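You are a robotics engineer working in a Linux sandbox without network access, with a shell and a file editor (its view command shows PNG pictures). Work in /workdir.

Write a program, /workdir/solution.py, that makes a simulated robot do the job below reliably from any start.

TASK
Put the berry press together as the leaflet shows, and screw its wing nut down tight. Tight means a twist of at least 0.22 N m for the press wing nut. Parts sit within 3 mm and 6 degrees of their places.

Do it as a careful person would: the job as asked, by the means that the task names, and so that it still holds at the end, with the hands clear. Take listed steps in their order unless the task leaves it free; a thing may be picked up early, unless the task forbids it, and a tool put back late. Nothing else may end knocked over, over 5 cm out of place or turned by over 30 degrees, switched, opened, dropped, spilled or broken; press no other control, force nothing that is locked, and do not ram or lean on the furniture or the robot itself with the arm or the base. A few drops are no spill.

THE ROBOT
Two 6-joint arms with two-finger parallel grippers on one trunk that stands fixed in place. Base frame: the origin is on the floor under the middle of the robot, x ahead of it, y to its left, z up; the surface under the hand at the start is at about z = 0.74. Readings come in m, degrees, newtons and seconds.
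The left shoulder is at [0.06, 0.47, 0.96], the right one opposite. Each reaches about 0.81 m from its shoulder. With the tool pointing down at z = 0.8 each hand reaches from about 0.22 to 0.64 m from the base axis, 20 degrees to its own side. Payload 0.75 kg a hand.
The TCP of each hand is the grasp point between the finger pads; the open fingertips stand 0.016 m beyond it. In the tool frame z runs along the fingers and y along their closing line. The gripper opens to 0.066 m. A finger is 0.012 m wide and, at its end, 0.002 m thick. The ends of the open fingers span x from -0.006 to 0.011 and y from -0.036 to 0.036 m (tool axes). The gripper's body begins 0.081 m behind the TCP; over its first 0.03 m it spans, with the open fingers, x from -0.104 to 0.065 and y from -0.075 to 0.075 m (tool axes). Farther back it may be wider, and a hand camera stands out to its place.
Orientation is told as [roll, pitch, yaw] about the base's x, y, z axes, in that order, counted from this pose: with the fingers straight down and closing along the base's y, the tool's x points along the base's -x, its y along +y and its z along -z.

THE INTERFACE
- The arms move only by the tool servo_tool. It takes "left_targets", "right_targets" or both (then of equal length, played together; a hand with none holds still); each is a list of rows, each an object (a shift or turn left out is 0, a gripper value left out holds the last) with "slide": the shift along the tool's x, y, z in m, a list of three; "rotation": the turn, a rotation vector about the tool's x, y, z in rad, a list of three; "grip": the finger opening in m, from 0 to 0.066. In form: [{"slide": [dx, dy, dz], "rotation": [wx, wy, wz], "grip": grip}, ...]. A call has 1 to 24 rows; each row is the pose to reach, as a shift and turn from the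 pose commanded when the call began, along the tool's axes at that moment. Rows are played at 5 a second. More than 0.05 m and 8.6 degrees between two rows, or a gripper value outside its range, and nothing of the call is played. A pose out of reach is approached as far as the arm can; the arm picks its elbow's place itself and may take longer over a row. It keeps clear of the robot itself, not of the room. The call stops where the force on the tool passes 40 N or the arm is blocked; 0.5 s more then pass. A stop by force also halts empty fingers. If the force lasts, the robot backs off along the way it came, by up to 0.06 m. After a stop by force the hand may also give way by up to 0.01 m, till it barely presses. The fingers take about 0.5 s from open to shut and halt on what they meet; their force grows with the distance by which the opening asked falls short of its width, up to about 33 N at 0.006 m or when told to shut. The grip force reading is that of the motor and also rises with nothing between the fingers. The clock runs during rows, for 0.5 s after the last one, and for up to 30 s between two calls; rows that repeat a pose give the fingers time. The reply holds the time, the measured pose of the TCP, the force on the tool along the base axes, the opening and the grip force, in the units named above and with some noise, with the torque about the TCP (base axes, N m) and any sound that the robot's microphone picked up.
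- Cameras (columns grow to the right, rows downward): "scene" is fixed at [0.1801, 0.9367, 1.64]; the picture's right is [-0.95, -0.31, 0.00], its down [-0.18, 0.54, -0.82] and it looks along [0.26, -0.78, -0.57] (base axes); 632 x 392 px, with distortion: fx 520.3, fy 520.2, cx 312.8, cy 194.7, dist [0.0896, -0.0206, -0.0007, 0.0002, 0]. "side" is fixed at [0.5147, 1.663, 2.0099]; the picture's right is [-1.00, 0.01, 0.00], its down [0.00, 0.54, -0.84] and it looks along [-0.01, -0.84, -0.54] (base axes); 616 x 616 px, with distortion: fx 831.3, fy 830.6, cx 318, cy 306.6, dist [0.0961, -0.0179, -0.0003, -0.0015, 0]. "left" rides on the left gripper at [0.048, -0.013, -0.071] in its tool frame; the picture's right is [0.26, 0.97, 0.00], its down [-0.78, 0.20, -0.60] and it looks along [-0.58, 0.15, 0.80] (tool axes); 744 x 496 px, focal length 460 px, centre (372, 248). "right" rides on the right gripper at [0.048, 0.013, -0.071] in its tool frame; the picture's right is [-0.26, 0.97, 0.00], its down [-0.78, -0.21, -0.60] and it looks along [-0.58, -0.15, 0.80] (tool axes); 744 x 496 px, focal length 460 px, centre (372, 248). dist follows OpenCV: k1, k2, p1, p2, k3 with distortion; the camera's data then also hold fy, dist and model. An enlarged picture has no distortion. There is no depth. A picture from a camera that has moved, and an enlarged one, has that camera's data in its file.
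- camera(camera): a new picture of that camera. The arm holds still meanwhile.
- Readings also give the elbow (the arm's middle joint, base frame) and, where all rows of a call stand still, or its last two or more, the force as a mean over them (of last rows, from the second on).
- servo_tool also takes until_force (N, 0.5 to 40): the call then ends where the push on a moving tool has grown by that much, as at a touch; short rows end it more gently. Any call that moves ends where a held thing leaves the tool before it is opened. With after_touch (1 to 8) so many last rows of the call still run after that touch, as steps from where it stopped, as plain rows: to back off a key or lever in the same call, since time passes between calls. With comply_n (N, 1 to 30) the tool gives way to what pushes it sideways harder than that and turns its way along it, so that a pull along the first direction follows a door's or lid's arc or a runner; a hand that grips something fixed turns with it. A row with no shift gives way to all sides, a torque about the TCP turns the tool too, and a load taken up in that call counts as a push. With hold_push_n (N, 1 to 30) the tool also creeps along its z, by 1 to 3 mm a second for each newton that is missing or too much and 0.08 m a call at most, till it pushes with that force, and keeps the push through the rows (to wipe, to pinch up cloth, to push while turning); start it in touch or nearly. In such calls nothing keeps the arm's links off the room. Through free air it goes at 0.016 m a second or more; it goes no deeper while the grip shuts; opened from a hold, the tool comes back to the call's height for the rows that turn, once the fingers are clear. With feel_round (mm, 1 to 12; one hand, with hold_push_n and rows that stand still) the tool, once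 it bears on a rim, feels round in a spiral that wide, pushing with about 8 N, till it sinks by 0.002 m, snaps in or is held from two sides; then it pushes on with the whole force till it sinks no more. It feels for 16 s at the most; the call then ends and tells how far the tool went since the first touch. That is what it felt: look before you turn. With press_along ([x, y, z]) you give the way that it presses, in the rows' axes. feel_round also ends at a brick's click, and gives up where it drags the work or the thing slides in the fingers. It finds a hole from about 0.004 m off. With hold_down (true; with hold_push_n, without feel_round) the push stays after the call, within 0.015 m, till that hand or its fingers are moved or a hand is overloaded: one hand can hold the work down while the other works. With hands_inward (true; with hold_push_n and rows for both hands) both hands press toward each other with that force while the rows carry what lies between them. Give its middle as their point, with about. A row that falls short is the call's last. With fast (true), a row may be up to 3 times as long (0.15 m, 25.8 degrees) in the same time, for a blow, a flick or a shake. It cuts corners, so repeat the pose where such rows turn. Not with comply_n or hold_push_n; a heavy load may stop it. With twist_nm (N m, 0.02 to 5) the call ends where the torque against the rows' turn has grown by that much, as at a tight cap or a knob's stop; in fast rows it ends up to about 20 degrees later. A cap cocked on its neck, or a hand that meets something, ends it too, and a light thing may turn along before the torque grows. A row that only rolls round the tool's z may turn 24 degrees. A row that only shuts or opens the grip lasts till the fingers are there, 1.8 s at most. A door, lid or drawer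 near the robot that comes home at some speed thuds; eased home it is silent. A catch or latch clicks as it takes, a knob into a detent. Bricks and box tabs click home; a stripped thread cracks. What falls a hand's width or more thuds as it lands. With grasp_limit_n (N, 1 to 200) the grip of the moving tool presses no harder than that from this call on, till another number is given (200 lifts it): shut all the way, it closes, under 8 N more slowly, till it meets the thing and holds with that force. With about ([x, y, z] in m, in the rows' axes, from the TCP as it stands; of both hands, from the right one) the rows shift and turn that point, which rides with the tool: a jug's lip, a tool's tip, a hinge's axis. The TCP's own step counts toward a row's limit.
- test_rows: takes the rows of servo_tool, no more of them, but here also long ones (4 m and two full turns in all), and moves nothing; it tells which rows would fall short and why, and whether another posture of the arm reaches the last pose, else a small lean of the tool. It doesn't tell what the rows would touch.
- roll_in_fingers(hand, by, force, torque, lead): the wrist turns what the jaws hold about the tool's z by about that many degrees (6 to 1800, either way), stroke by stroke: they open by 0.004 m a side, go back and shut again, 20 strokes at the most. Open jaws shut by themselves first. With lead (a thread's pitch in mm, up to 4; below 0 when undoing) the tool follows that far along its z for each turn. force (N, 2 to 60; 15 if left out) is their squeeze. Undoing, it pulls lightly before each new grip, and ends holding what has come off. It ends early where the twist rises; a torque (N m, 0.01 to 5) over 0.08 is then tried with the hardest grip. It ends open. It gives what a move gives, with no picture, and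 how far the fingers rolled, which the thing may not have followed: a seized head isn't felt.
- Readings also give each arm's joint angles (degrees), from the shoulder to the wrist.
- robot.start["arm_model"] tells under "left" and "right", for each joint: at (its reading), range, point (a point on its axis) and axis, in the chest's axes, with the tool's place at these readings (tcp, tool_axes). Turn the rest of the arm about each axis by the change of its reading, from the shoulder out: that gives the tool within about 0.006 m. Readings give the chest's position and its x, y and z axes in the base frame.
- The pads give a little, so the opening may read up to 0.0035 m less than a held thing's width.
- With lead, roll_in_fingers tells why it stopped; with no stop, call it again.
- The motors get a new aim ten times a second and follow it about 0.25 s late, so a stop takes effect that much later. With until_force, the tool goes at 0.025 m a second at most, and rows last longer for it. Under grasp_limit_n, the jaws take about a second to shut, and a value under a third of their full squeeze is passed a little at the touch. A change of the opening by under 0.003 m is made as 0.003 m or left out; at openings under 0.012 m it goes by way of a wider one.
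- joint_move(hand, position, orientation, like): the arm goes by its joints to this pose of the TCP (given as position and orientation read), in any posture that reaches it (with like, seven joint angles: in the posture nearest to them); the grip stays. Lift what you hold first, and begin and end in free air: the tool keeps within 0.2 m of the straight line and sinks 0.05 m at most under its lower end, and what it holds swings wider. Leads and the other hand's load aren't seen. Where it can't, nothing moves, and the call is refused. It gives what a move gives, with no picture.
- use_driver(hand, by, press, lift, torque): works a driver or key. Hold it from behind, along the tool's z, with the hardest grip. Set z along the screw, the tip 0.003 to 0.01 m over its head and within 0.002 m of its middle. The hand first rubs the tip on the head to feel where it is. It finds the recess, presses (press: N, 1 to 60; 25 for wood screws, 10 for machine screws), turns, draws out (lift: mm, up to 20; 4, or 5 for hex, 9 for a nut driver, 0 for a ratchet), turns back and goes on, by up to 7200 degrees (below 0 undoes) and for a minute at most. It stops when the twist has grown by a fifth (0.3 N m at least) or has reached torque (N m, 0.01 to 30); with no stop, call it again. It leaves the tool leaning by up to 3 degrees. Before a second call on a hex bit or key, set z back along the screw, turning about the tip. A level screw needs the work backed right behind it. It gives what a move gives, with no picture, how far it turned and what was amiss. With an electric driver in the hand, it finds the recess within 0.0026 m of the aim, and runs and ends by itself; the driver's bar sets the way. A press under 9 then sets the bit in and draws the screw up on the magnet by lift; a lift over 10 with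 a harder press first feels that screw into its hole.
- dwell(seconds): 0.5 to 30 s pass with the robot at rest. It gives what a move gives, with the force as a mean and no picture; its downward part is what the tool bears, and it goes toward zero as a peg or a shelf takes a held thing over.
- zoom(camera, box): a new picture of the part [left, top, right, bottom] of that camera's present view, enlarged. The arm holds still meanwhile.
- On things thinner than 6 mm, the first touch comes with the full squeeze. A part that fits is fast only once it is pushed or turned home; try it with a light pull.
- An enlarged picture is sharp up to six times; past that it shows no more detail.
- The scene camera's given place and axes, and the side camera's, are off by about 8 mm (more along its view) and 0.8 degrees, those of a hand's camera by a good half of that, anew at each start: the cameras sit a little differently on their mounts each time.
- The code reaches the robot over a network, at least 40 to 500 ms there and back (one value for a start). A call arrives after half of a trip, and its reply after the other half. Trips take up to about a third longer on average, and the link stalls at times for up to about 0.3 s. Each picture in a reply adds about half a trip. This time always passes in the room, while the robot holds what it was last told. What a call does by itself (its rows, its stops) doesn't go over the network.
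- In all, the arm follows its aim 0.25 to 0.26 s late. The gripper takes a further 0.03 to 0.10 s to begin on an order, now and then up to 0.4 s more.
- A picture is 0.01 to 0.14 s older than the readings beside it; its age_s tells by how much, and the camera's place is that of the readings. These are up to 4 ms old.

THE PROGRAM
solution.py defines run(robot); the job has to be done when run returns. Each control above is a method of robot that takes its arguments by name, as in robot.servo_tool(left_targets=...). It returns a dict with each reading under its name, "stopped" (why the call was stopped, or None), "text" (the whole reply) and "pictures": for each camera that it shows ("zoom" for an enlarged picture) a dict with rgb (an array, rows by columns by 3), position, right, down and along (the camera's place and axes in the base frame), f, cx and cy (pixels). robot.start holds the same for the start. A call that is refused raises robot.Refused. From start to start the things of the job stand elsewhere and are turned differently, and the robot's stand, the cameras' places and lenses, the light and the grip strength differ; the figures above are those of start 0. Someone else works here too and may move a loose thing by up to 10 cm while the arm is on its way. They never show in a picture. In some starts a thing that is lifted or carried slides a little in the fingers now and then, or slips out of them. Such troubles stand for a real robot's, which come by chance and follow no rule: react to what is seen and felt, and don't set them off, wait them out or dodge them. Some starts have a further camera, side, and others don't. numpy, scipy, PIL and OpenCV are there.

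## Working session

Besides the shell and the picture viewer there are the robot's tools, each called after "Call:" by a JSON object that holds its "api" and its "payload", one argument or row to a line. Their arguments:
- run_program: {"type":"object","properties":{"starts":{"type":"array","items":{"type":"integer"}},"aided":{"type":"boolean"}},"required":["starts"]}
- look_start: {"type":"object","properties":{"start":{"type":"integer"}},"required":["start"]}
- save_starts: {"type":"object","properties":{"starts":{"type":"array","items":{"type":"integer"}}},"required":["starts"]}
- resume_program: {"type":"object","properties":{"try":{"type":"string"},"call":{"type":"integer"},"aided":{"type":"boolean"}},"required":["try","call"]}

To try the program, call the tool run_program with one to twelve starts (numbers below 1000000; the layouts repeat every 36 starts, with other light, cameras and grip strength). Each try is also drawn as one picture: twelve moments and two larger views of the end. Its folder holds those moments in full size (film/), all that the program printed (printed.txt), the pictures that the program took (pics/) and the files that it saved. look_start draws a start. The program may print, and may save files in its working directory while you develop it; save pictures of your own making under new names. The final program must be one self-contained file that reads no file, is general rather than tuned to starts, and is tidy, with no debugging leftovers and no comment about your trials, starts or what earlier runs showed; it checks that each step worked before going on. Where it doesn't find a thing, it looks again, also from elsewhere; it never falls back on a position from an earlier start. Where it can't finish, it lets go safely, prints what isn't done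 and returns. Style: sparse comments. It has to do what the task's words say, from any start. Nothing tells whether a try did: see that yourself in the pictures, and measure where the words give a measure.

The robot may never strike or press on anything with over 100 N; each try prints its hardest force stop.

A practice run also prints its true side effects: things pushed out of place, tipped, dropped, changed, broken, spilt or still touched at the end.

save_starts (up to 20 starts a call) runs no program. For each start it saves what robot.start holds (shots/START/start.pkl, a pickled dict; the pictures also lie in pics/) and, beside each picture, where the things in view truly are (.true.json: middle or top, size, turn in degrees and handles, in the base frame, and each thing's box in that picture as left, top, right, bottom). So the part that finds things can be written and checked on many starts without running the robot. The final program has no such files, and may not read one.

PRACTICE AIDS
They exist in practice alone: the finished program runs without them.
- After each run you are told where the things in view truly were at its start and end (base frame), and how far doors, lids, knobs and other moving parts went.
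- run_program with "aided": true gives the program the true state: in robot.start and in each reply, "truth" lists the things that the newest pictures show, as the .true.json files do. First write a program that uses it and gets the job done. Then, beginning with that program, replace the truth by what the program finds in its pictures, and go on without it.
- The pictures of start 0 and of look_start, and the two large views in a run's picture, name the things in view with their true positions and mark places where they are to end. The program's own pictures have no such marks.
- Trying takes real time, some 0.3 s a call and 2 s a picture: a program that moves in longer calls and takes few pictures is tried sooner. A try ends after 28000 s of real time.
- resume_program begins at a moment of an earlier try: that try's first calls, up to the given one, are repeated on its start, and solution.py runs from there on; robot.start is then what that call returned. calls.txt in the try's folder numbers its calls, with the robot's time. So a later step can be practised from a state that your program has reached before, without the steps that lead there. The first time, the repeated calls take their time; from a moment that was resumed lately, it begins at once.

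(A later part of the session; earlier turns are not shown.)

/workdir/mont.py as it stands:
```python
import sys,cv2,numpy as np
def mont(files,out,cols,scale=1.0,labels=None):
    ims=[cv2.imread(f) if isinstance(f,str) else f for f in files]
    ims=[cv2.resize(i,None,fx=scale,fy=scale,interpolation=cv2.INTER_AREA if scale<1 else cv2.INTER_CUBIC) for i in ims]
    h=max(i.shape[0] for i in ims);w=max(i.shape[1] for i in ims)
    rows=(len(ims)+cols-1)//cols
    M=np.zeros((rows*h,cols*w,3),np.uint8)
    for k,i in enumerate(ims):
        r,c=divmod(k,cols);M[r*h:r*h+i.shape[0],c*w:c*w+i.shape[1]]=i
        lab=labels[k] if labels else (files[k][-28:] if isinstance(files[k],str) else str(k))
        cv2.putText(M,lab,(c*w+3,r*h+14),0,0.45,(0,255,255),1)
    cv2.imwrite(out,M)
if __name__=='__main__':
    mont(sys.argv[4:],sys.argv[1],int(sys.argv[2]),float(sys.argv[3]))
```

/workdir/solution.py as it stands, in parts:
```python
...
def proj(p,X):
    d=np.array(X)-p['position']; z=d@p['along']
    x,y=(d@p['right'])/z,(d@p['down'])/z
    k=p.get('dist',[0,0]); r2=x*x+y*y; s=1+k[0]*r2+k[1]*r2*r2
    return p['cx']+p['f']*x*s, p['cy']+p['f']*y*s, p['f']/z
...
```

View /workdir/tmp/m1.png

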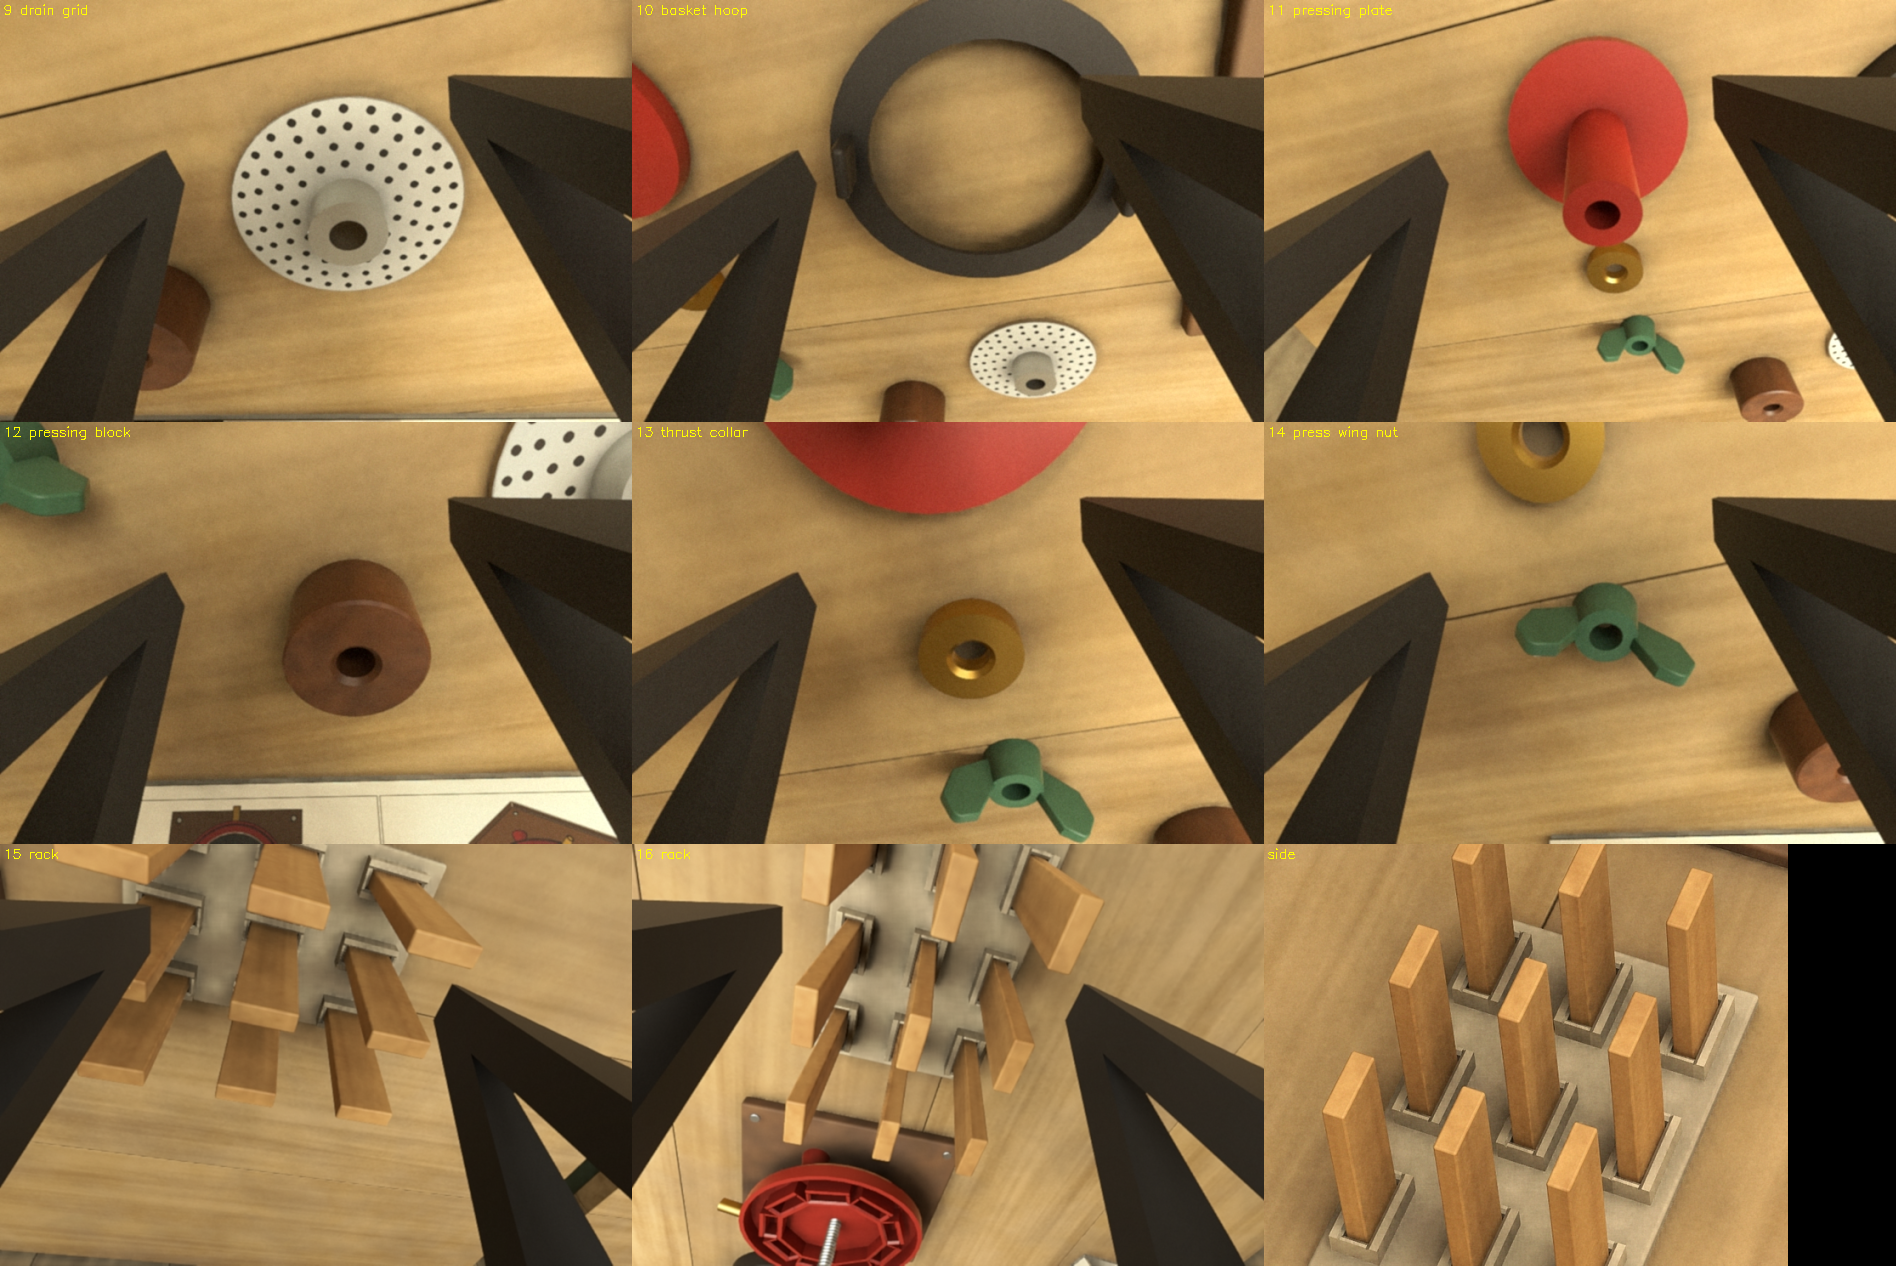

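```bash
cd /workdir; mkdir -p src
cat > src/a_core.py <<'E'
import cv2
import numpy as np
from scipy.spatial.transform import Rotation

MM = 0.001
DEG = np.pi / 180
EX, EY, EZ = np.eye(3)


# ---------------------------------------------------------------- rigid poses

def unit(v):
    v = np.asarray(v, float)
    return v / (np.linalg.norm(v, axis=-1, keepdims=True) + 1e-12)


def rot(v):
    return Rotation.from_rotvec(v).as_matrix()


def rotvec(R):
    return Rotation.from_matrix(R).as_rotvec()


def pose(p=(0, 0, 0), R=None):
    T = np.eye(4)
    T[:3, 3] = p
    if R is not None:
        T[:3, :3] = R
    return T


def upright(p, yaw=0.0):
    return pose(p, rot(EZ * yaw))


def inv(T):
    return pose(-T[:3, :3].T @ T[:3, 3], T[:3, :3].T)


def apply(T, P):
    return np.asarray(P, float) @ T[:3, :3].T + T[:3, 3]


def step(d):
    return pose(d[:3], rot(d[3:]))


def gap(A, B):
    """The shift and turn from pose A to pose B, in A's axes."""
    D = inv(A) @ B
    return np.r_[D[:3, 3], rotvec(D[:3, :3])]


def shifted(T, d):
    return pose(T[:3, 3] + d, T[:3, :3])


def yaw_of(T):
    return np.arctan2(T[1, 0] - T[0, 1], T[0, 0] + T[1, 1])


def tilt_of(T):
    return np.arccos(np.clip(T[2, 2], -1, 1))


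def wrap(a, period=2 * np.pi):
    return (a + period / 2) % period - period / 2


def heading(a):
    return np.array([np.cos(a), np.sin(a), 0.0])


def spread(mm, deg):
    """A pose covariance from standard deviations in mm and degrees."""
    return np.diag(np.r_[np.ones(3) * mm * MM, np.ones(3) * deg * DEG] ** 2 + 1e-14)


class Frame:
    """A pose relative to a parent frame."""

    def __init__(self, T, parent=None):
        self.T, self.parent = np.array(T, float), parent

    @property
    def world(self):
        return self.T if self.parent is None else self.parent.world @ self.T

    def within(self, other):
        return self is other or (self.parent is not None and self.parent.within(other))


# ---------------------------------------------------------------- shapes

class Shape:
    """Edge samples to look for, and the solids that hide what lies behind them."""

    def __init__(self, pitch=2 * MM):
        self.pitch = pitch
        self.edges = np.zeros((0, 14))  # point, tangent, two face normals, rounding, weight
        self.hulls = np.zeros((0, 8, 4))
        self.tubes = []

    def add(self, P, D, A=(0, 0, 0), B=(0, 0, 0), rounding=0.0, weight=1.0):
        n = len(P)
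        cols = [np.broadcast_to(c, (n, 3)) for c in (P, D, A, B)]
        self.edges = np.r_[self.edges, np.c_[(*cols, np.full(n, rounding), np.full(n, weight))]]

    def line(self, a, b, A=(0, 0, 0), B=(0, 0, 0), rounding=0.0, weight=1.0, n=None):
        a, b = np.asarray(a, float), np.asarray(b, float)
        n = n or max(2, int(np.linalg.norm(b - a) / self.pitch + 0.37))
        t = (np.arange(n) + 0.8) / (n + 0.6)
        self.add(a + t[:, None] * (b - a), unit(b - a), A, B, rounding, weight)

    def circle(self, r, z, at=(0, 0), weight=1.0, n=None):
        n = n or max(16, int(2 * np.pi * r / self.pitch + 0.37))
        a = np.arange(n) * 2 * np.pi / n
        c, s, o = np.cos(a), np.sin(a), np.zeros(n)
        self.add(np.c_[at[0] + r * c, at[1] + r * s, o + z], np.c_[-s, c, o], weight=weight)

    def barrel(self, r, a, b, weight=1.0):
        for side in (r, -r):
            self.line(a, b, rounding=side, weight=weight)

    def tube(self, inner, outer, low, high):
        self.tubes.append((inner, outer, low, high))

    def hull(self, normals, points):
        normals = unit(normals)
        planes = np.c_[normals, (normals @ np.asarray(points, float).T).max(1)]
        self.hulls = np.r_[self.hulls, planes[np.arange(8) % len(planes)][None]]

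    def block(self, T, size, rounding=0.0):
        half = np.asarray(size) / 2 - rounding * 0.5
        corners = np.array([[x, y, z] for x in (-1, 1) for y in (-1, 1) for z in (-1, 1)]) * half
        self.hull(np.r_[T[:3, :3].T, -T[:3, :3].T], apply(T, corners))

    def box(self, T, size, rounding=0.0, bottom=1.0, weight=1.0):
        self.block(T, size, rounding)
        half, R = np.asarray(size) / 2 - rounding, T[:3, :3]
        for k in range(3):
            i, j = (k + 1) % 3, (k + 2) % 3
            for si in (-1, 1):
                for sj in (-1, 1):
                    mid = T[:3, 3] + si * half[i] * R[:, i] + sj * half[j] * R[:, j]
                    low = (i == 2 and si < 0) or (j == 2 and sj < 0)
                    w = weight * (bottom if low else 1.0)
                    if w:
                        self.line(mid - half[k] * R[:, k], mid + half[k] * R[:, k],
                                  si * R[:, i], sj * R[:, j], rounding, w)

    def outline(self, eye):
        """The edge points, tangents and weights as seen from eye (in the shape's frame)."""
        P, D, A, B = (self.edges[:, i:i + 3] for i in (0, 3, 6, 9))
        r, view = self.edges[:, 12:13], eye - P
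        view = view - D * (view * D).sum(1, keepdims=True)
        sine = np.minimum(np.abs(r) / (np.linalg.norm(view, axis=1, keepdims=True) + 1e-9), 0.9)
        side = unit(np.cross(D, view))
        corner = unit(A + B)
        flip = np.where((side * corner).sum(1, keepdims=True) < 0, -1, 1) * np.sign(r)
        graze = side * flip * np.sqrt(1 - sine ** 2) + unit(view) * sine
        crease = ((A * view).sum(1) * (B * view).sum(1) > 0)[:, None]
        return P + np.abs(r) * np.where(crease, corner, graze), D, self.edges[:, 13]

    def hides(self, eye, P, grow=-0.12 * MM):
        """Which sight lines from eye to P (in the shape's frame) pass through the shape."""
        ray = P - eye
        end = 1 - 0.25 * MM / np.linalg.norm(ray, axis=1)
        hit = np.zeros(len(P), bool)
        if len(self.hulls):
            n, d = self.hulls[..., :3].reshape(-1, 3), self.hulls[..., 3].ravel() + grow
            den = (ray @ n.T).astype(np.float32) + np.float32(1e-12)
            t = ((d - n @ eye).astype(np.float32) / den).reshape(len(P), -1, 8)
            front = (den < 0).reshape(t.shape)
            enter = np.maximum(np.where(front, t, -9).max(2), 0.02)
            hit |= (enter < np.minimum(np.where(front, 9, t).min(2), end[:, None])).any(1)
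        a, b = (ray[:, :2] ** 2).sum(1) + 1e-14, ray[:, :2] @ eye[:2]

        def chord(r):
            disc = b * b - a * (eye[:2] @ eye[:2] - r * r)
            root = np.sqrt(np.maximum(disc, 0))
            return (-b - root) / a, (-b + root) / a

        for inner, outer, low, high in self.tubes:
            ta, tb = ((z - eye[2]) / (ray[:, 2] + 1e-12) for z in (low - grow, high + grow))
            t0, t1 = chord(outer + grow)
            t0 = np.maximum(np.maximum(t0, np.minimum(ta, tb)), 0.02)
            t1 = np.minimum(np.minimum(t1, np.maximum(ta, tb)), end)
            u0, u1 = chord(max(inner - grow, 0) if inner else 0)
            hit |= (t0 < t1) & ((t0 < u0) | (t1 > u1))
        return hit


class Body:
    def __init__(self, shape, frame):
        self.shape, self.frame = shape, frame


# ---------------------------------------------------------------- pictures

class View:
    """A picture, its camera's frame, the bodies to fit in it, and others that only hide."""

    def __init__(self, picture, frame=None, bodies=(), screens=()):
        rgb = picture['rgb']
        self.f, self.centre = picture['f'], np.array([picture['cx'], picture['cy']]) - 0.5
        if 'dist' in picture:
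            K = np.array([[self.f, 0, self.centre[0]], [0, self.f, self.centre[1]], [0, 0, 1]])
            given = K.copy()
            given[1, 1] = picture.get('fy', self.f)
            rgb = cv2.undistort(rgb, given, np.asarray(picture['dist'], float), None, K)
        self.rgb = rgb
        self.size = np.array(rgb.shape[1::-1])
        self.image = np.log(cv2.GaussianBlur(rgb.astype(np.float32), (0, 0), 0.6) + 40)
        axes = np.c_[picture['right'], picture['down'], picture['along']]
        self.given = pose(picture['position'], Rotation.from_matrix(axes).as_matrix())
        self.frame = frame or Frame(self.given)
        self.bodies, self.screens = list(bodies), list(screens)

    def project(self, X):
        C = apply(inv(self.frame.world), X)
        depth = np.maximum(C[..., 2], 1e-3)
        return self.centre + self.f * C[..., :2] / depth[..., None], depth

    def inside(self, uv, margin=4):
        return ((uv > margin) & (uv < self.size - 1 - margin)).all(-1)

    def hidden(self, X, own=None):
        eye, out = self.frame.world[:3, 3], np.zeros(len(X), bool)
        for body in self.bodies + self.screens:
            todo = np.flatnonzero(~out)
            if len(todo):
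                back = inv(body.frame.world)
                grow = -0.12 * MM if body is own else 0.8 * MM if body in self.screens else 0.0
                out[todo] = body.shape.hides(apply(back, eye), apply(back, X[todo]), grow)
        return out

    def edges(self, body, keep=None):
        """Visible edge samples: their indices, places, pixels, normals, weights and gains."""
        W, cam = body.frame.world, self.frame.world
        P, D, w = body.shape.outline(apply(inv(W), cam[:3, 3]))
        X, D = apply(W, P), D @ W[:3, :3].T
        uv, depth = self.project(X)
        along = (self.project(X + D * 1e-4)[0] - uv) * (body.shape.pitch / 1e-4)
        length = np.linalg.norm(along, axis=1)
        if keep is None:
            keep = np.flatnonzero(self.inside(uv) & (depth > 0.02) & (length > 0.5))
            keep = keep[~self.hidden(X[keep], body)]
        X, uv, depth, along = X[keep], uv[keep], depth[keep], unit(along[keep])
        normal = np.c_[-along[:, 1], along[:, 0]]
        gain = np.c_[normal * self.f, -(normal * (uv - self.centre)).sum(1)] / depth[:, None]
        return keep, X, uv, normal, w[keep] * np.minimum(length[keep] / 4, 1), gain @ cam[:3, :3].T

    def profiles(self, uv, normal, reach):
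        """Edge strength across each sample, at whole pixel offsets from -reach to reach."""
        s = np.arange(-reach - 1, reach + 2, dtype=np.float32)
        total = 0
        for t in (-2, -1, 0, 1, 2):
            x = uv[:, :1] + normal[:, :1] * s + normal[:, 1:] * t
            y = uv[:, 1:] + normal[:, 1:] * s - normal[:, :1] * t
            total = total + cv2.remap(self.image, x.astype(np.float32), y.astype(np.float32),
                                      cv2.INTER_LINEAR, borderMode=cv2.BORDER_REPLICATE)
        slope = (total[:, 2:] - total[:, :-2]) / 10
        grey = slope.mean(2)
        return np.sqrt(grey ** 2 + 1.5 * ((slope - grey[..., None]) ** 2).sum(2))
E
cat > src/b_fit.py <<'E'


# ---------------------------------------------------------------- fitting shapes to pictures

class Fit:
    """Moves free frames, each with a prior covariance, till the bodies' edges meet the pictures'."""

    def __init__(self, views, free):
        self.views, self.frames = views, list(free)
        self.prior = [f.T.copy() for f in self.frames]
        self.info = np.zeros((6 * len(free),) * 2)
        for i, f in enumerate(self.frames):
            self.info[6 * i:6 * i + 6, 6 * i:6 * i + 6] = np.linalg.inv(free[f])
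        self.cov = np.linalg.inv(self.info)
        self.support = {}

    def offset(self):
        return np.concatenate([gap(T, f.T) for T, f in zip(self.prior, self.frames)])

    def move(self, d):
        for i, f in enumerate(self.frames):
            f.T = f.T @ step(d[6 * i:6 * i + 6])

    def sample(self, reach):
        rows, self.groups, n = [], [], 0
        for view in self.views:
            for body in view.bodies:
                _, X, uv, normal, w, gain = view.edges(body)
                if len(X) < 4:
                    continue
                J = np.zeros((len(X), len(self.info)))
                for i, f in enumerate(self.frames):
                    sign = int(body.frame.within(f)) - int(view.frame.within(f))
                    if sign:
                        R, o = f.world[:3, :3], f.world[:3, 3]
                        J[:, 6 * i:6 * i + 6] = sign * np.c_[gain @ R, np.cross(X - o, gain) @ R]
                rows.append((J, w, view.profiles(uv, normal, reach)))
                self.groups.append((view, body, slice(n, n + len(X))))
                n += len(X)
        return [np.concatenate(c) for c in zip(*rows)] if rows else None

    @staticmethod
    def peaks(E):
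        """Where each profile has a crest, to a fraction of a pixel, and how clear it is."""
        left, mid, right = E[:, :-2], E[:, 1:-1], E[:, 2:]
        crest = (mid >= left) & (mid > right)
        where = np.arange(1, E.shape[1] - 1) - E.shape[1] // 2
        where = where + np.clip(0.5 * (left - right) / (left - 2 * mid + right - 1e-9), -0.5, 0.5)
        floor = max(0.012, 1.6 * np.percentile(E, 30))
        return where, np.where(crest, np.clip((mid - floor) / (mid + 1.5 * floor), 0, 1), 0)

    def search(self, reach, tries=400, rounds=7, seed=0):
        """A randomised search within reach pixels for the pose that explains the most edges."""
        got = self.sample(reach + 1)
        if got is None:
            return
        J, w, E = got
        pick = np.random.default_rng(seed).permutation(len(J))[:900]
        J, w = J[pick], w[pick] * min(1, 500 / w[pick].sum())
        clear = self.peaks(E[pick])[1].astype(np.float32)
        rng, off = np.random.default_rng(seed), self.offset()
        rows = np.arange(len(J)) * (2 * reach + 3) + reach + 1

        def smoothed(width):
            k = np.arange(-int(3 * width) - 1, int(3 * width) + 2)
            out = np.zeros_like(clear)
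            wide = np.pad(clear, ((0, 0), (-k[0], k[-1])))
            for i, g in enumerate(np.exp(-0.5 * (k / width) ** 2)):
                np.maximum(out, wide[:, i:i + clear.shape[1]] * np.float32(g), out=out)
            mean = out.mean(1, keepdims=True)
            return np.pad((out - mean) * w[:, None], ((0, 0), (1, 1))).ravel()

        def score(D, table):
            at = np.clip(np.rint(D @ J.T), -reach - 1, reach + 1).astype(np.int32) + rows
            return table[at].sum(1) - 1.0 * (((D + off) @ self.info) * (D + off)).sum(1)

        M = J.T @ J / len(J)

        def draw(n, pixels):
            L = np.linalg.cholesky(np.linalg.inv(self.info + M / pixels ** 2))
            return rng.standard_normal((n, len(off))) @ L.T

        width = max(reach / 7, 1.2)
        D = np.r_[np.zeros((1, len(off))), draw(3 * tries, reach / 3), draw(tries, reach / 6)]
        for _ in range(rounds):
            best = D[np.argsort(-score(D, smoothed(width)))[:tries // 12]]
            D = np.r_[best, np.repeat(best, 12, 0) + draw(12 * len(best), 0.55 * width)]
            width = max(0.75 * width, 1.0)
        self.move(D[np.argmax(score(D, smoothed(1.0)))])

    def polish(self, widths=(2.5, 1.6, 1.1, 0.8)):
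        got = self.sample(int(2 * widths[0]) + 2)
        if got is None:
            return
        J, w, E = got
        where, clear = self.peaks(E)
        d, off = np.zeros(len(self.info)), self.offset()
        for width in np.repeat(widths, 3):
            miss = where - (J @ d)[:, None]
            like = clear * np.exp(-0.5 * (miss / width) ** 2)
            total = like.sum(1)
            k = w * total / (total + 0.12)
            for _, _, part in self.groups:
                k[part] /= np.sqrt(1 + k[part].sum() / 150)
            H = (J.T * k) @ J + self.info
            pull = (like * miss).sum(1) / (total + 1e-9)
            d += np.linalg.solve(H, J.T @ (k * pull) - self.info @ (d + off))
        self.move(d)
        self.cov = np.linalg.inv(H)
        met = (clear * (np.abs(where - (J @ d)[:, None]) < 1.0)).max(1) > 0.1
        self.support = {(view, body): (float(w[part] @ met[part] / w[part].sum()), w[part].sum())
                        for view, body, part in self.groups}

    def run(self, reach=0, seed=0):
        while reach > 5:
            self.search(int(reach), seed=seed)
            reach /= 3.5
        self.polish()
        self.polish((1.2, 0.8))
        return self

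    def share(self, body=None, view=None):
        """The share of the expected edges that was found, and their amount."""
        got = [v for (a, b), v in self.support.items() if body in (None, b) and view in (None, a)]
        amount = sum(n for _, n in got)
        return (sum(s * n for s, n in got) / amount if amount else 0.0), amount

    def covariance(self, frame):
        i = 6 * self.frames.index(frame)
        return self.cov[i:i + 6, i:i + 6]
E
cat > dev.py <<'E'
import glob,pickle,os,time,json
from mont import mont
for _f in sorted(glob.glob('/workdir/src/[a-y]_*.py')): exec(compile(open(_f).read(),_f,'exec'))
np.set_printoptions(precision=4,suppress=True,linewidth=170)
def draw(view,scale=1.0,crop=None,col=None):
    im=cv2.resize(view.rgb[...,::-1],None,fx=scale,fy=scale,interpolation=cv2.INTER_CUBIC)
    cols=[(0,255,0),(255,255,0),(255,0,255),(0,255,255),(255,128,0)]
    for k,b in enumerate(view.bodies):
        uv=view.edges(b)[2]
        for u in (uv+.5)*scale-.5: cv2.circle(im,(int(u[0]*16),int(u[1]*16)),int(10*max(1,scale*.6)),cols[k%5],-1,cv2.LINE_AA,4)
    if crop: im=im[int(crop[1]*scale):int(crop[3]*scale),int(crop[0]*scale):int(crop[2]*scale)]
    return im
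def shape_fit(make,par,names,views,free,iters=6,widths=(2.5,1.5,1,.8),sig=2.0,verbose=True):
    """make(par)->dict key->Shape ; bodies carry .key ; par in mm"""
    def setp(p):
        S=make(p)
        for v in views:
            for b in v.bodies+v.screens:
                if hasattr(b,'key'): b.shape=S[b.key]
        return S
    p0=dict(par); fit=Fit(views,free)
    for it in range(iters):
        S=setp(par); J,w,E=fit.sample(int(2*widths[0])+2)
        base=[(v,b,sl,v.edges(b)) for v,b,sl in fit.groups]
        K=np.zeros((len(J),len(names)))
        for j,n in enumerate(names):
            for h in (1e-3,-1e-3):
                q=dict(par); q[n]+=h; S2=make(q)
                if all(len(S2[k].edges)==len(S[k].edges) for k in S): break
            setp(q)
            for v,b,sl,e in base:
                K[sl,j]=((v.edges(b,e[0])[2]-e[2])*e[3]).sum(1)/h
        setp(par)
        A=np.c_[J,K]; n=J.shape[1]; info=np.zeros((A.shape[1],)*2); info[:n,:n]=fit.info; info[n:,n:]=np.eye(len(names))/sig**2
        off=np.r_[fit.offset(),[par[k]-p0[k] for k in names]]
        where,clear=Fit.peaks(E); d=np.zeros(A.shape[1])
        for width in np.repeat(widths if it<iters-2 else widths[-2:],3):
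            miss=where-(A@d)[:,None]; like=clear*np.exp(-.5*(miss/width)**2); tot=like.sum(1); k=w*tot/(tot+.12)
            H=(A.T*k)@A+info; pull=(like*miss).sum(1)/(tot+1e-9)
            d+=np.linalg.solve(H,A.T@(k*pull)-info@(d+off))
        fit.move(d[:n])
        for j,k_ in enumerate(names): par[k_]+=d[n+j]
    setp(par); sd=np.sqrt(np.diag(np.linalg.inv(H)))[n:]
    if verbose: print(' '.join(f'{k}={par[k]:.2f}({s:.2f})' for k,s in zip(names,sd)), 'rms',np.sqrt((k*pull**2).sum()/k.sum()).round(2),'inl',(k.sum()/w.sum()).round(2))
    return fit
E
cat > tmp/fitbase.py <<'E'
import sys; sys.path.insert(0,'/workdir')
from dev import *
par=dict(bw=100,bz=8,sc=89,scr=4.5,scz=9.5,ro=92,ri=88,rz=48,rb=28,fl=34,sr=56,si=46.5,so=65.5,sw=19,sz=48,hi=50.3,ho=61.7,hw=15.7,hz=46,rod=6,top=200,spz=38,spr=5,spx=118)
def make(p):
    p={k:v*MM for k,v in p.items()}; s=Shape(2.5*MM)
    s.box(pose([0,0,p['bz']/2]),[2*p['bw'],2*p['bw'],p['bz']],1.5*MM,bottom=0.3)
    for x in(-1,1):
        for y in(-1,1): s.circle(p['scr'],p['scz'],(x*p['sc'],y*p['sc']))
    s.circle(p['ro'],p['rz']);s.circle(p['ri'],p['rz']);s.circle(p['ro'],p['rb'])
    s.circle(p['ri'],p['fl'],weight=.3)
    s.tube(p['ri'],p['ro'],p['rb'],p['rz']);s.tube(0,p['ro'],p['rb'],p['fl'])
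    s.barrel(p['rod'],[0,0,p['fl']],[0,0,p['top']-2*MM]); s.tube(0,p['rod'],p['fl'],p['top']-2*MM); s.circle(p['rod']-2*MM,p['top']); s.circle(p['rod'],p['fl'])
    s.barrel(p['spr'],[-p['ro']-2*MM,0,p['spz']],[-p['spx'],0,p['spz']])
    for k in range(9):
        T=upright([0,0,0],np.pi+k*40*DEG); L=lambda a,b,**kw:s.line(apply(T,a),apply(T,b),**kw)
        wi=p['si']*np.tan(20*DEG)
        L([p['si'],-wi,p['sz']],[p['si'],wi,p['sz']]); L([p['so'],-p['sw'],p['sz']],[p['so'],p['sw'],p['sz']])
        L([p['si'],-wi,p['fl']],[p['si'],wi,p['fl']],weight=.5)
        for r in('hi','ho'): L([p[r],-p['hw'],p['hz']],[p[r],p['hw'],p['hz']])
        for y in(-1,1):
            L([p['hi'],y*p['hw'],p['hz']],[p['ho'],y*p['hw'],p['hz']])
            L([p['hi']+2*MM,y*p['sw'],p['sz']],[p['so'],y*p['sw'],p['sz']])
            s.block(T@pose([(p['hi']+p['ho'])/2,y*(p['hw']+p['sw'])/2,(p['fl']+p['hz'])/2]),[p['ho']-p['hi'],p['sw']-p['hw'],p['hz']-p['fl']])
        s.block(T@pose([(p['si']+p['hi'])/2,0,(p['fl']+p['hz'])/2]),[p['hi']-p['si'],2*wi,p['hz']-p['fl']])
        s.block(T@pose([(p['so']+p['ho'])/2,0,(p['fl']+p['hz'])/2]),[p['so']-p['ho'],2*p['sw'],p['hz']-p['fl']])
    return {'b':s}
views=[];free={}
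S=make(par)
for st in (0,17,25):
    log,tr=pickle.load(open(f'runs/006_start{st}/log.pkl','rb'))
    B=Body(S['b'],Frame(pose([.53,-.05,.74]))); B.key='b'
    for i in (0,4):
        v=View(log[i][2],bodies=[B]); t=time.time()
        fr={v.frame:spread(8,.8)}
        f=Fit([v],fr).run(70); f=Fit([v],{v.frame:spread(20,1.5)}).run(12)
        print(st,i,f.share(),gap(v.given,v.frame.T),time.time()-t)
        views.append(v); free[v.frame]=spread(8,.8)
shape_fit(make,par,[k for k in par],views,free,widths=(4,2.5,1.5,1))
mont([draw(v,1.3) for v in views[1::2]]+[draw(v,1.3) for v in views[::2]],'tmp/m1.png',3,.8)
pickle.dump(par,open('tmp/basepar.pkl','wb'))
E
python3 tmp/fitbase.py
```

```text
0 0 (np.float64(0.4179706485496143), np.float64(1361.9563446342447)) [ 0.003   0.0413 -0.0076  0.0168 -0.0118  0.0105] 0.2633538246154785
0 4 (np.float64(0.39461798400285836), np.float64(1629.012324828594)) [ 0.002   0.0085 -0.0125  0.0029 -0.0008 -0.0037] 0.24455857276916504
17 0 (np.float64(0.4526013672133906), np.float64(1442.7986673123696)) [-0.0001 -0.0031 -0.0005 -0.0062  0.0178 -0.0118] 0.24768352508544922
17 4 (np.float64(0.3804679691224327), np.float64(1547.3969537802063)) [-0.0041 -0.0061 -0.0197 -0.0058 -0.0012  0.0045] 0.23581910133361816
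25 0 (np.float64(0.4774234253339476), np.float64(1549.9809771406517)) [-0.0074  0.0018  0.0223 -0.0179 -0.0156  0.0071] 0.2342672348022461
25 4 (np.float64(0.37425954542930034), np.float64(1583.1441281032944)) [ 0.0017 -0.0028  0.0088 -0.0013 -0.0037 -0.0017] 0.25946617126464844
bw=101.97(0.20) bz=0.63(0.11) sc=87.87(0.18) scr=0.01(0.05) scz=8.35(0.12) ro=85.20(0.17) ri=85.14(0.17) rz=47.98(0.14) rb=28.61(0.15) fl=35.54(0.13) sr=56.00(2.00) si=46.05(0.09) so=66.40(0.13) sw=18.48(0.05) sz=49.07(0.14) hi=50.78(0.10) ho=61.67(0.12) hw=15.49(0.04) hz=47.51(0.14) rod=5.89(0.02) top=200.11(0.41) spz=38.62(0.16) spr=2.26(0.06) spx=118.00(2.00) rms 0.51 inl 0.74
```

View /workdir/tmp/m1.png

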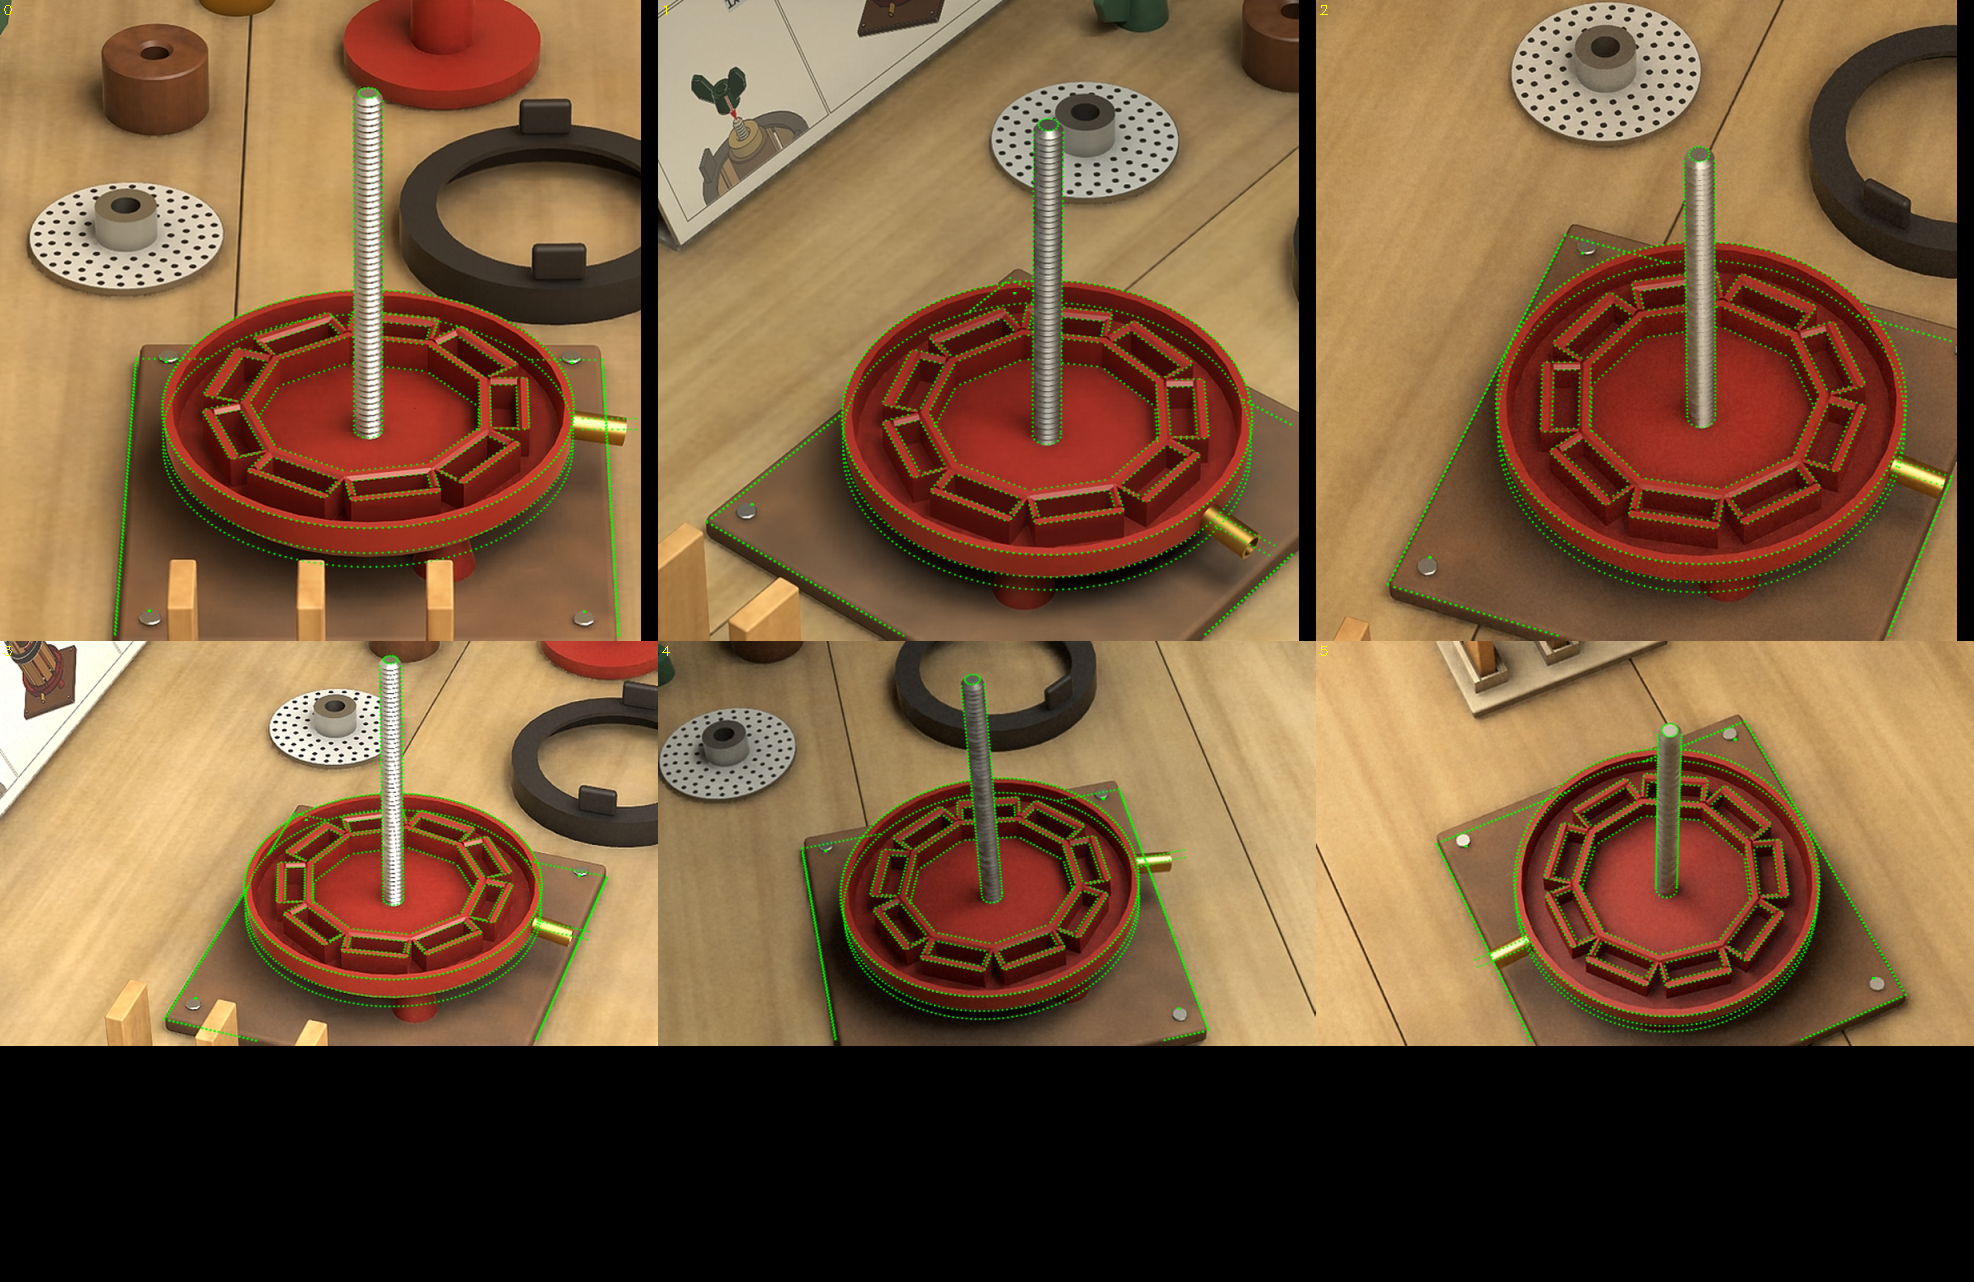

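```bash
cd /workdir; python3 - <<'E'
import re
s=open('tmp/fitbase.py').read()
head=s[:s.index("    return {'b':s}")]
head=head.replace("par=dict(bw=100,bz=8,sc=89,scr=4.5,scz=9.5,ro=92,ri=88,rz=48,rb=28,fl=34,sr=56,si=46.5,so=65.5,sw=19,sz=48,hi=50.3,ho=61.7,hw=15.7,hz=46,rod=6,top=200,spz=38,spr=5,spx=118)",
"""par=dict(bw=100,bz=6,sc=88,scr=4,scz=7,ro=85,ri=81,rz=48,rb=32,fl=36,si=46,so=66.3,sw=18.5,sz=49,hi=50.7,ho=61.6,hw=15.5,hz=47.5,rod=6,top=200,spz=39,spr=4.5,spx=106,
 gr=44,gt=3,gh=14,gz=20,gi=6.6, Ho=68.5,Hi=52,Hz=19,Hs=64,Hu=14,lr=59,lw=24,lt=6,lz=37, pr=47,pt=10,ph=14,pz=85,pi=6.6, br=25,bh=32,bi=6.6,bc=8.6, cr=19,ch=11,ci=6.6,cc=8.6,
 sl=110,sx=30,st=10,rw=134,rl=186,rt=8,kw=38,kt=18,kz=20)""")
tail='''    S={'b':s}
    def lathe(steps,bore,mouth=None):
        s=Shape(1.5*MM); z0=0
        for r,z in steps:
            s.circle(r,z); s.circle(r,z0,weight=.5); s.barrel(r,[0,0,z0],[0,0,z]); s.tube(bore,r,z0,z); z0=z
        if mouth: s.circle(mouth,z); s.circle(bore,z-(mouth-bore)); s.tubes[-1]=(bore,r,0,z-(mouth-bore)); s.tube(mouth,r,0,z)
        else: s.circle(bore,z)
        return s
    S['drain grid']=lathe([(p['gr'],p['gt']),(p['gh'],p['gz'])],p['gi'])
    S['pressing plate']=lathe([(p['pr'],p['pt']),(p['ph'],p['pz'])],p['pi'])
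    S['pressing block']=lathe([(p['br'],p['bh'])],p['bi'],p['bc'])
    S['thrust collar']=lathe([(p['cr'],p['ch'])],p['ci'],p['cc'])
    s=Shape(2*MM); s.circle(p['Ho'],0);s.circle(p['Ho'],p['Hz']);s.circle(p['Hi'],p['Hz']);s.circle(p['Hi'],p['Hu']);s.circle(p['Hs'],0)
    s.barrel(p['Ho'],[0,0,0],[0,0,p['Hz']]); s.tube(p['Hs'],p['Ho'],0,p['Hz']); s.tube(p['Hi'],p['Ho'],p['Hu'],p['Hz'])
    for x in(-1,1): s.box(pose([x*p['lr'],0,(p['Hz']+p['lz'])/2]),[p['lt'],p['lw'],p['lz']-p['Hz']],1.5*MM,bottom=0)
    S['basket hoop']=s
    s=Shape(2*MM); s.box(pose([0,0,p['sl']/2]),[p['sx'],p['st'],p['sl']],.8*MM); S['press stave']=s
    s=Shape(2*MM); s.box(pose([0,0,p['rt']/2]),[p['rw'],p['rl'],p['rt']],1.5*MM)
    for x in(-1,0,1):
        for y in(-1,0,1): s.box(pose([x*.048,y*.064,(p['rt']+p['kz'])/2]),[p['kt'],p['kw'],p['kz']-p['rt']])
    S['rack']=s
    return S
if os.path.exists('tmp/allpar.pkl'): par.update(pickle.load(open('tmp/allpar.pkl','rb')))
for a in sys.argv[1:]:
    k,v=a.split('='); par[k]=float(v)
views=[];free={}
S=make(par)
def mk(k,T):
    b=Body(S[k],Frame(T)); b.key=k; return b
bases=[]
for st in (0,17,25):
    log,tr=pickle.load(open(f'runs/006_start{st}/log.pkl','rb'))
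    B=mk('b',pose([.53,-.05,.74])); bases.append(B)
    staves=[mk('press stave',upright([x,y,.748],-np.pi/2)) for x in(.502,.55,.598) for y in(.156,.22,.284)]+[mk('rack',pose([.55,.22,.74]))]
    parts=[mk(t['name'],upright(t['centre'][:2]+[.74],t['yaw']*DEG)) for t in tr if t['name'] in S and t['name']!='press stave' and not(st==17 and 'plate' in t['name'])]
    for b in parts: free[b.frame]=spread([.3,.3,.01],[.01,.01,1])
    free[B.frame]=spread([10,10,.01],[.01,.01,3])
    for i in (0,4):
        v=View(log[i][2],bodies=[B]); F=v.frame
        vs=[v,View(log[i+1][2],F,staves),View(log[i+2][2],F,parts,[B]),View(log[i+3][2],F,parts,[B])]
        Fit([v],{F:spread(8,.8)}).run(70)
        f=Fit(vs,{F:spread(20,1.5),B.frame:free[B.frame]}).run(25)
        f=Fit(vs,{F:spread(20,1.5),B.frame:free[B.frame]}).run(10)
        print(st,i,[round(f.share(view=v)[0],2) for v in vs],gap(v.given,v.frame.T),B.frame.T[:3,3])
        views+=vs; free[F]=spread(30,3)
shape_fit(make,par,[k for k in par if k not in('sl','spx')],views,free,widths=(3,2,1.5,1),iters=5)
for B in bases: print(B.frame.T[:3,3],yaw_of(B.frame.T)/DEG)
mont([draw(views[i],1.3) for i in (20,21,22,23,14,6)],'tmp/m1.png',3,.8)
pickle.dump(par,open('tmp/allpar.pkl','wb'))
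'''
open('tmp/fitall.py','w').write(head+tail)
E
time python3 tmp/fitall.py
```

```text
0 0 [np.float64(0.78), np.float64(0.61), np.float64(0.63), np.float64(0.61)] [ 0.0041  0.0038 -0.0178 -0.0064 -0.0127  0.0006] [ 0.532 -0.056  0.74 ]
0 4 [np.float64(0.69), np.float64(0.5), np.float64(0.65), np.float64(0.63)] [-0.0018 -0.0029 -0.0042 -0.0001  0.0009 -0.0076] [ 0.5299 -0.0571  0.74  ]
17 0 [np.float64(0.76), np.float64(0.55), np.float64(0.72), np.float64(0.73)] [-0.0004  0.0029 -0.0005  0.004   0.0177 -0.0114] [ 0.5293 -0.0548  0.74  ]
17 4 [np.float64(0.77), np.float64(0.56), np.float64(0.75), np.float64(0.67)] [-0.0022 -0.0068 -0.014  -0.0037 -0.0022  0.0036] [ 0.5334 -0.0547  0.74  ]
25 0 [np.float64(0.79), np.float64(0.67), np.float64(0.81), np.float64(0.8)] [ 0.0008 -0.0029  0.0182 -0.0191 -0.0226  0.0099] [ 0.5314 -0.0474  0.74  ]
25 4 [np.float64(0.78), np.float64(0.56), np.float64(0.62), np.float64(0.49)] [-0.0014 -0.0033  0.0022  0.0008 -0.0018 -0.0068] [ 0.5313 -0.0536  0.74  ]
bw=99.98(0.02) bz=10.17(0.08) sc=88.71(0.06) scr=3.40(0.06) scz=10.13(0.10) ro=84.71(0.02) ri=80.64(0.02) rz=53.09(0.04) rb=41.08(0.06) fl=36.00(2.00) si=45.87(0.03) so=66.11(0.02) sw=18.40(0.03) sz=54.12(0.04) hi=50.54(0.03) ho=61.39(0.03) hw=15.43(0.03) hz=52.56(0.04) rod=5.86(0.02) top=204.86(0.10) spz=43.66(0.10) spr=2.27(0.06) gr=43.58(0.02) gt=3.83(0.05) gh=13.92(0.03) gz=19.76(0.06) gi=6.57(0.06) Ho=68.28(0.02) Hi=51.82(0.02) Hz=18.69(0.04) Hs=65.21(0.07) Hu=15.68(0.06) lr=59.65(0.05) lw=24.42(0.07) lt=0.82(0.08) lz=38.39(0.06) pr=46.76(0.04) pt=11.26(0.09) ph=14.78(0.04) pz=84.45(0.11) pi=6.56(0.11) br=24.86(0.02) bh=30.15(0.06) bi=6.30(0.05) bc=6.66(0.05) cr=18.83(0.03) ch=10.71(0.07) ci=6.57(0.06) cc=8.68(0.05) sx=30.28(0.02) st=9.59(0.01) rw=132.16(0.03) rl=190.45(0.06) rt=7.66(0.04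) kw=36.68(0.04) kt=21.78(0.02) kz=20.02(0.04) rms 0.46 inl 0.8
[ 0.53 -0.05  0.74] 0.03198119688815018
[ 0.53   -0.0502  0.74  ] -0.03295464926610689
[ 0.5302 -0.0501  0.74  ] -0.04061968811898768
real	0m31.898s
user	0m41.945s
sys	0m0.772s
```

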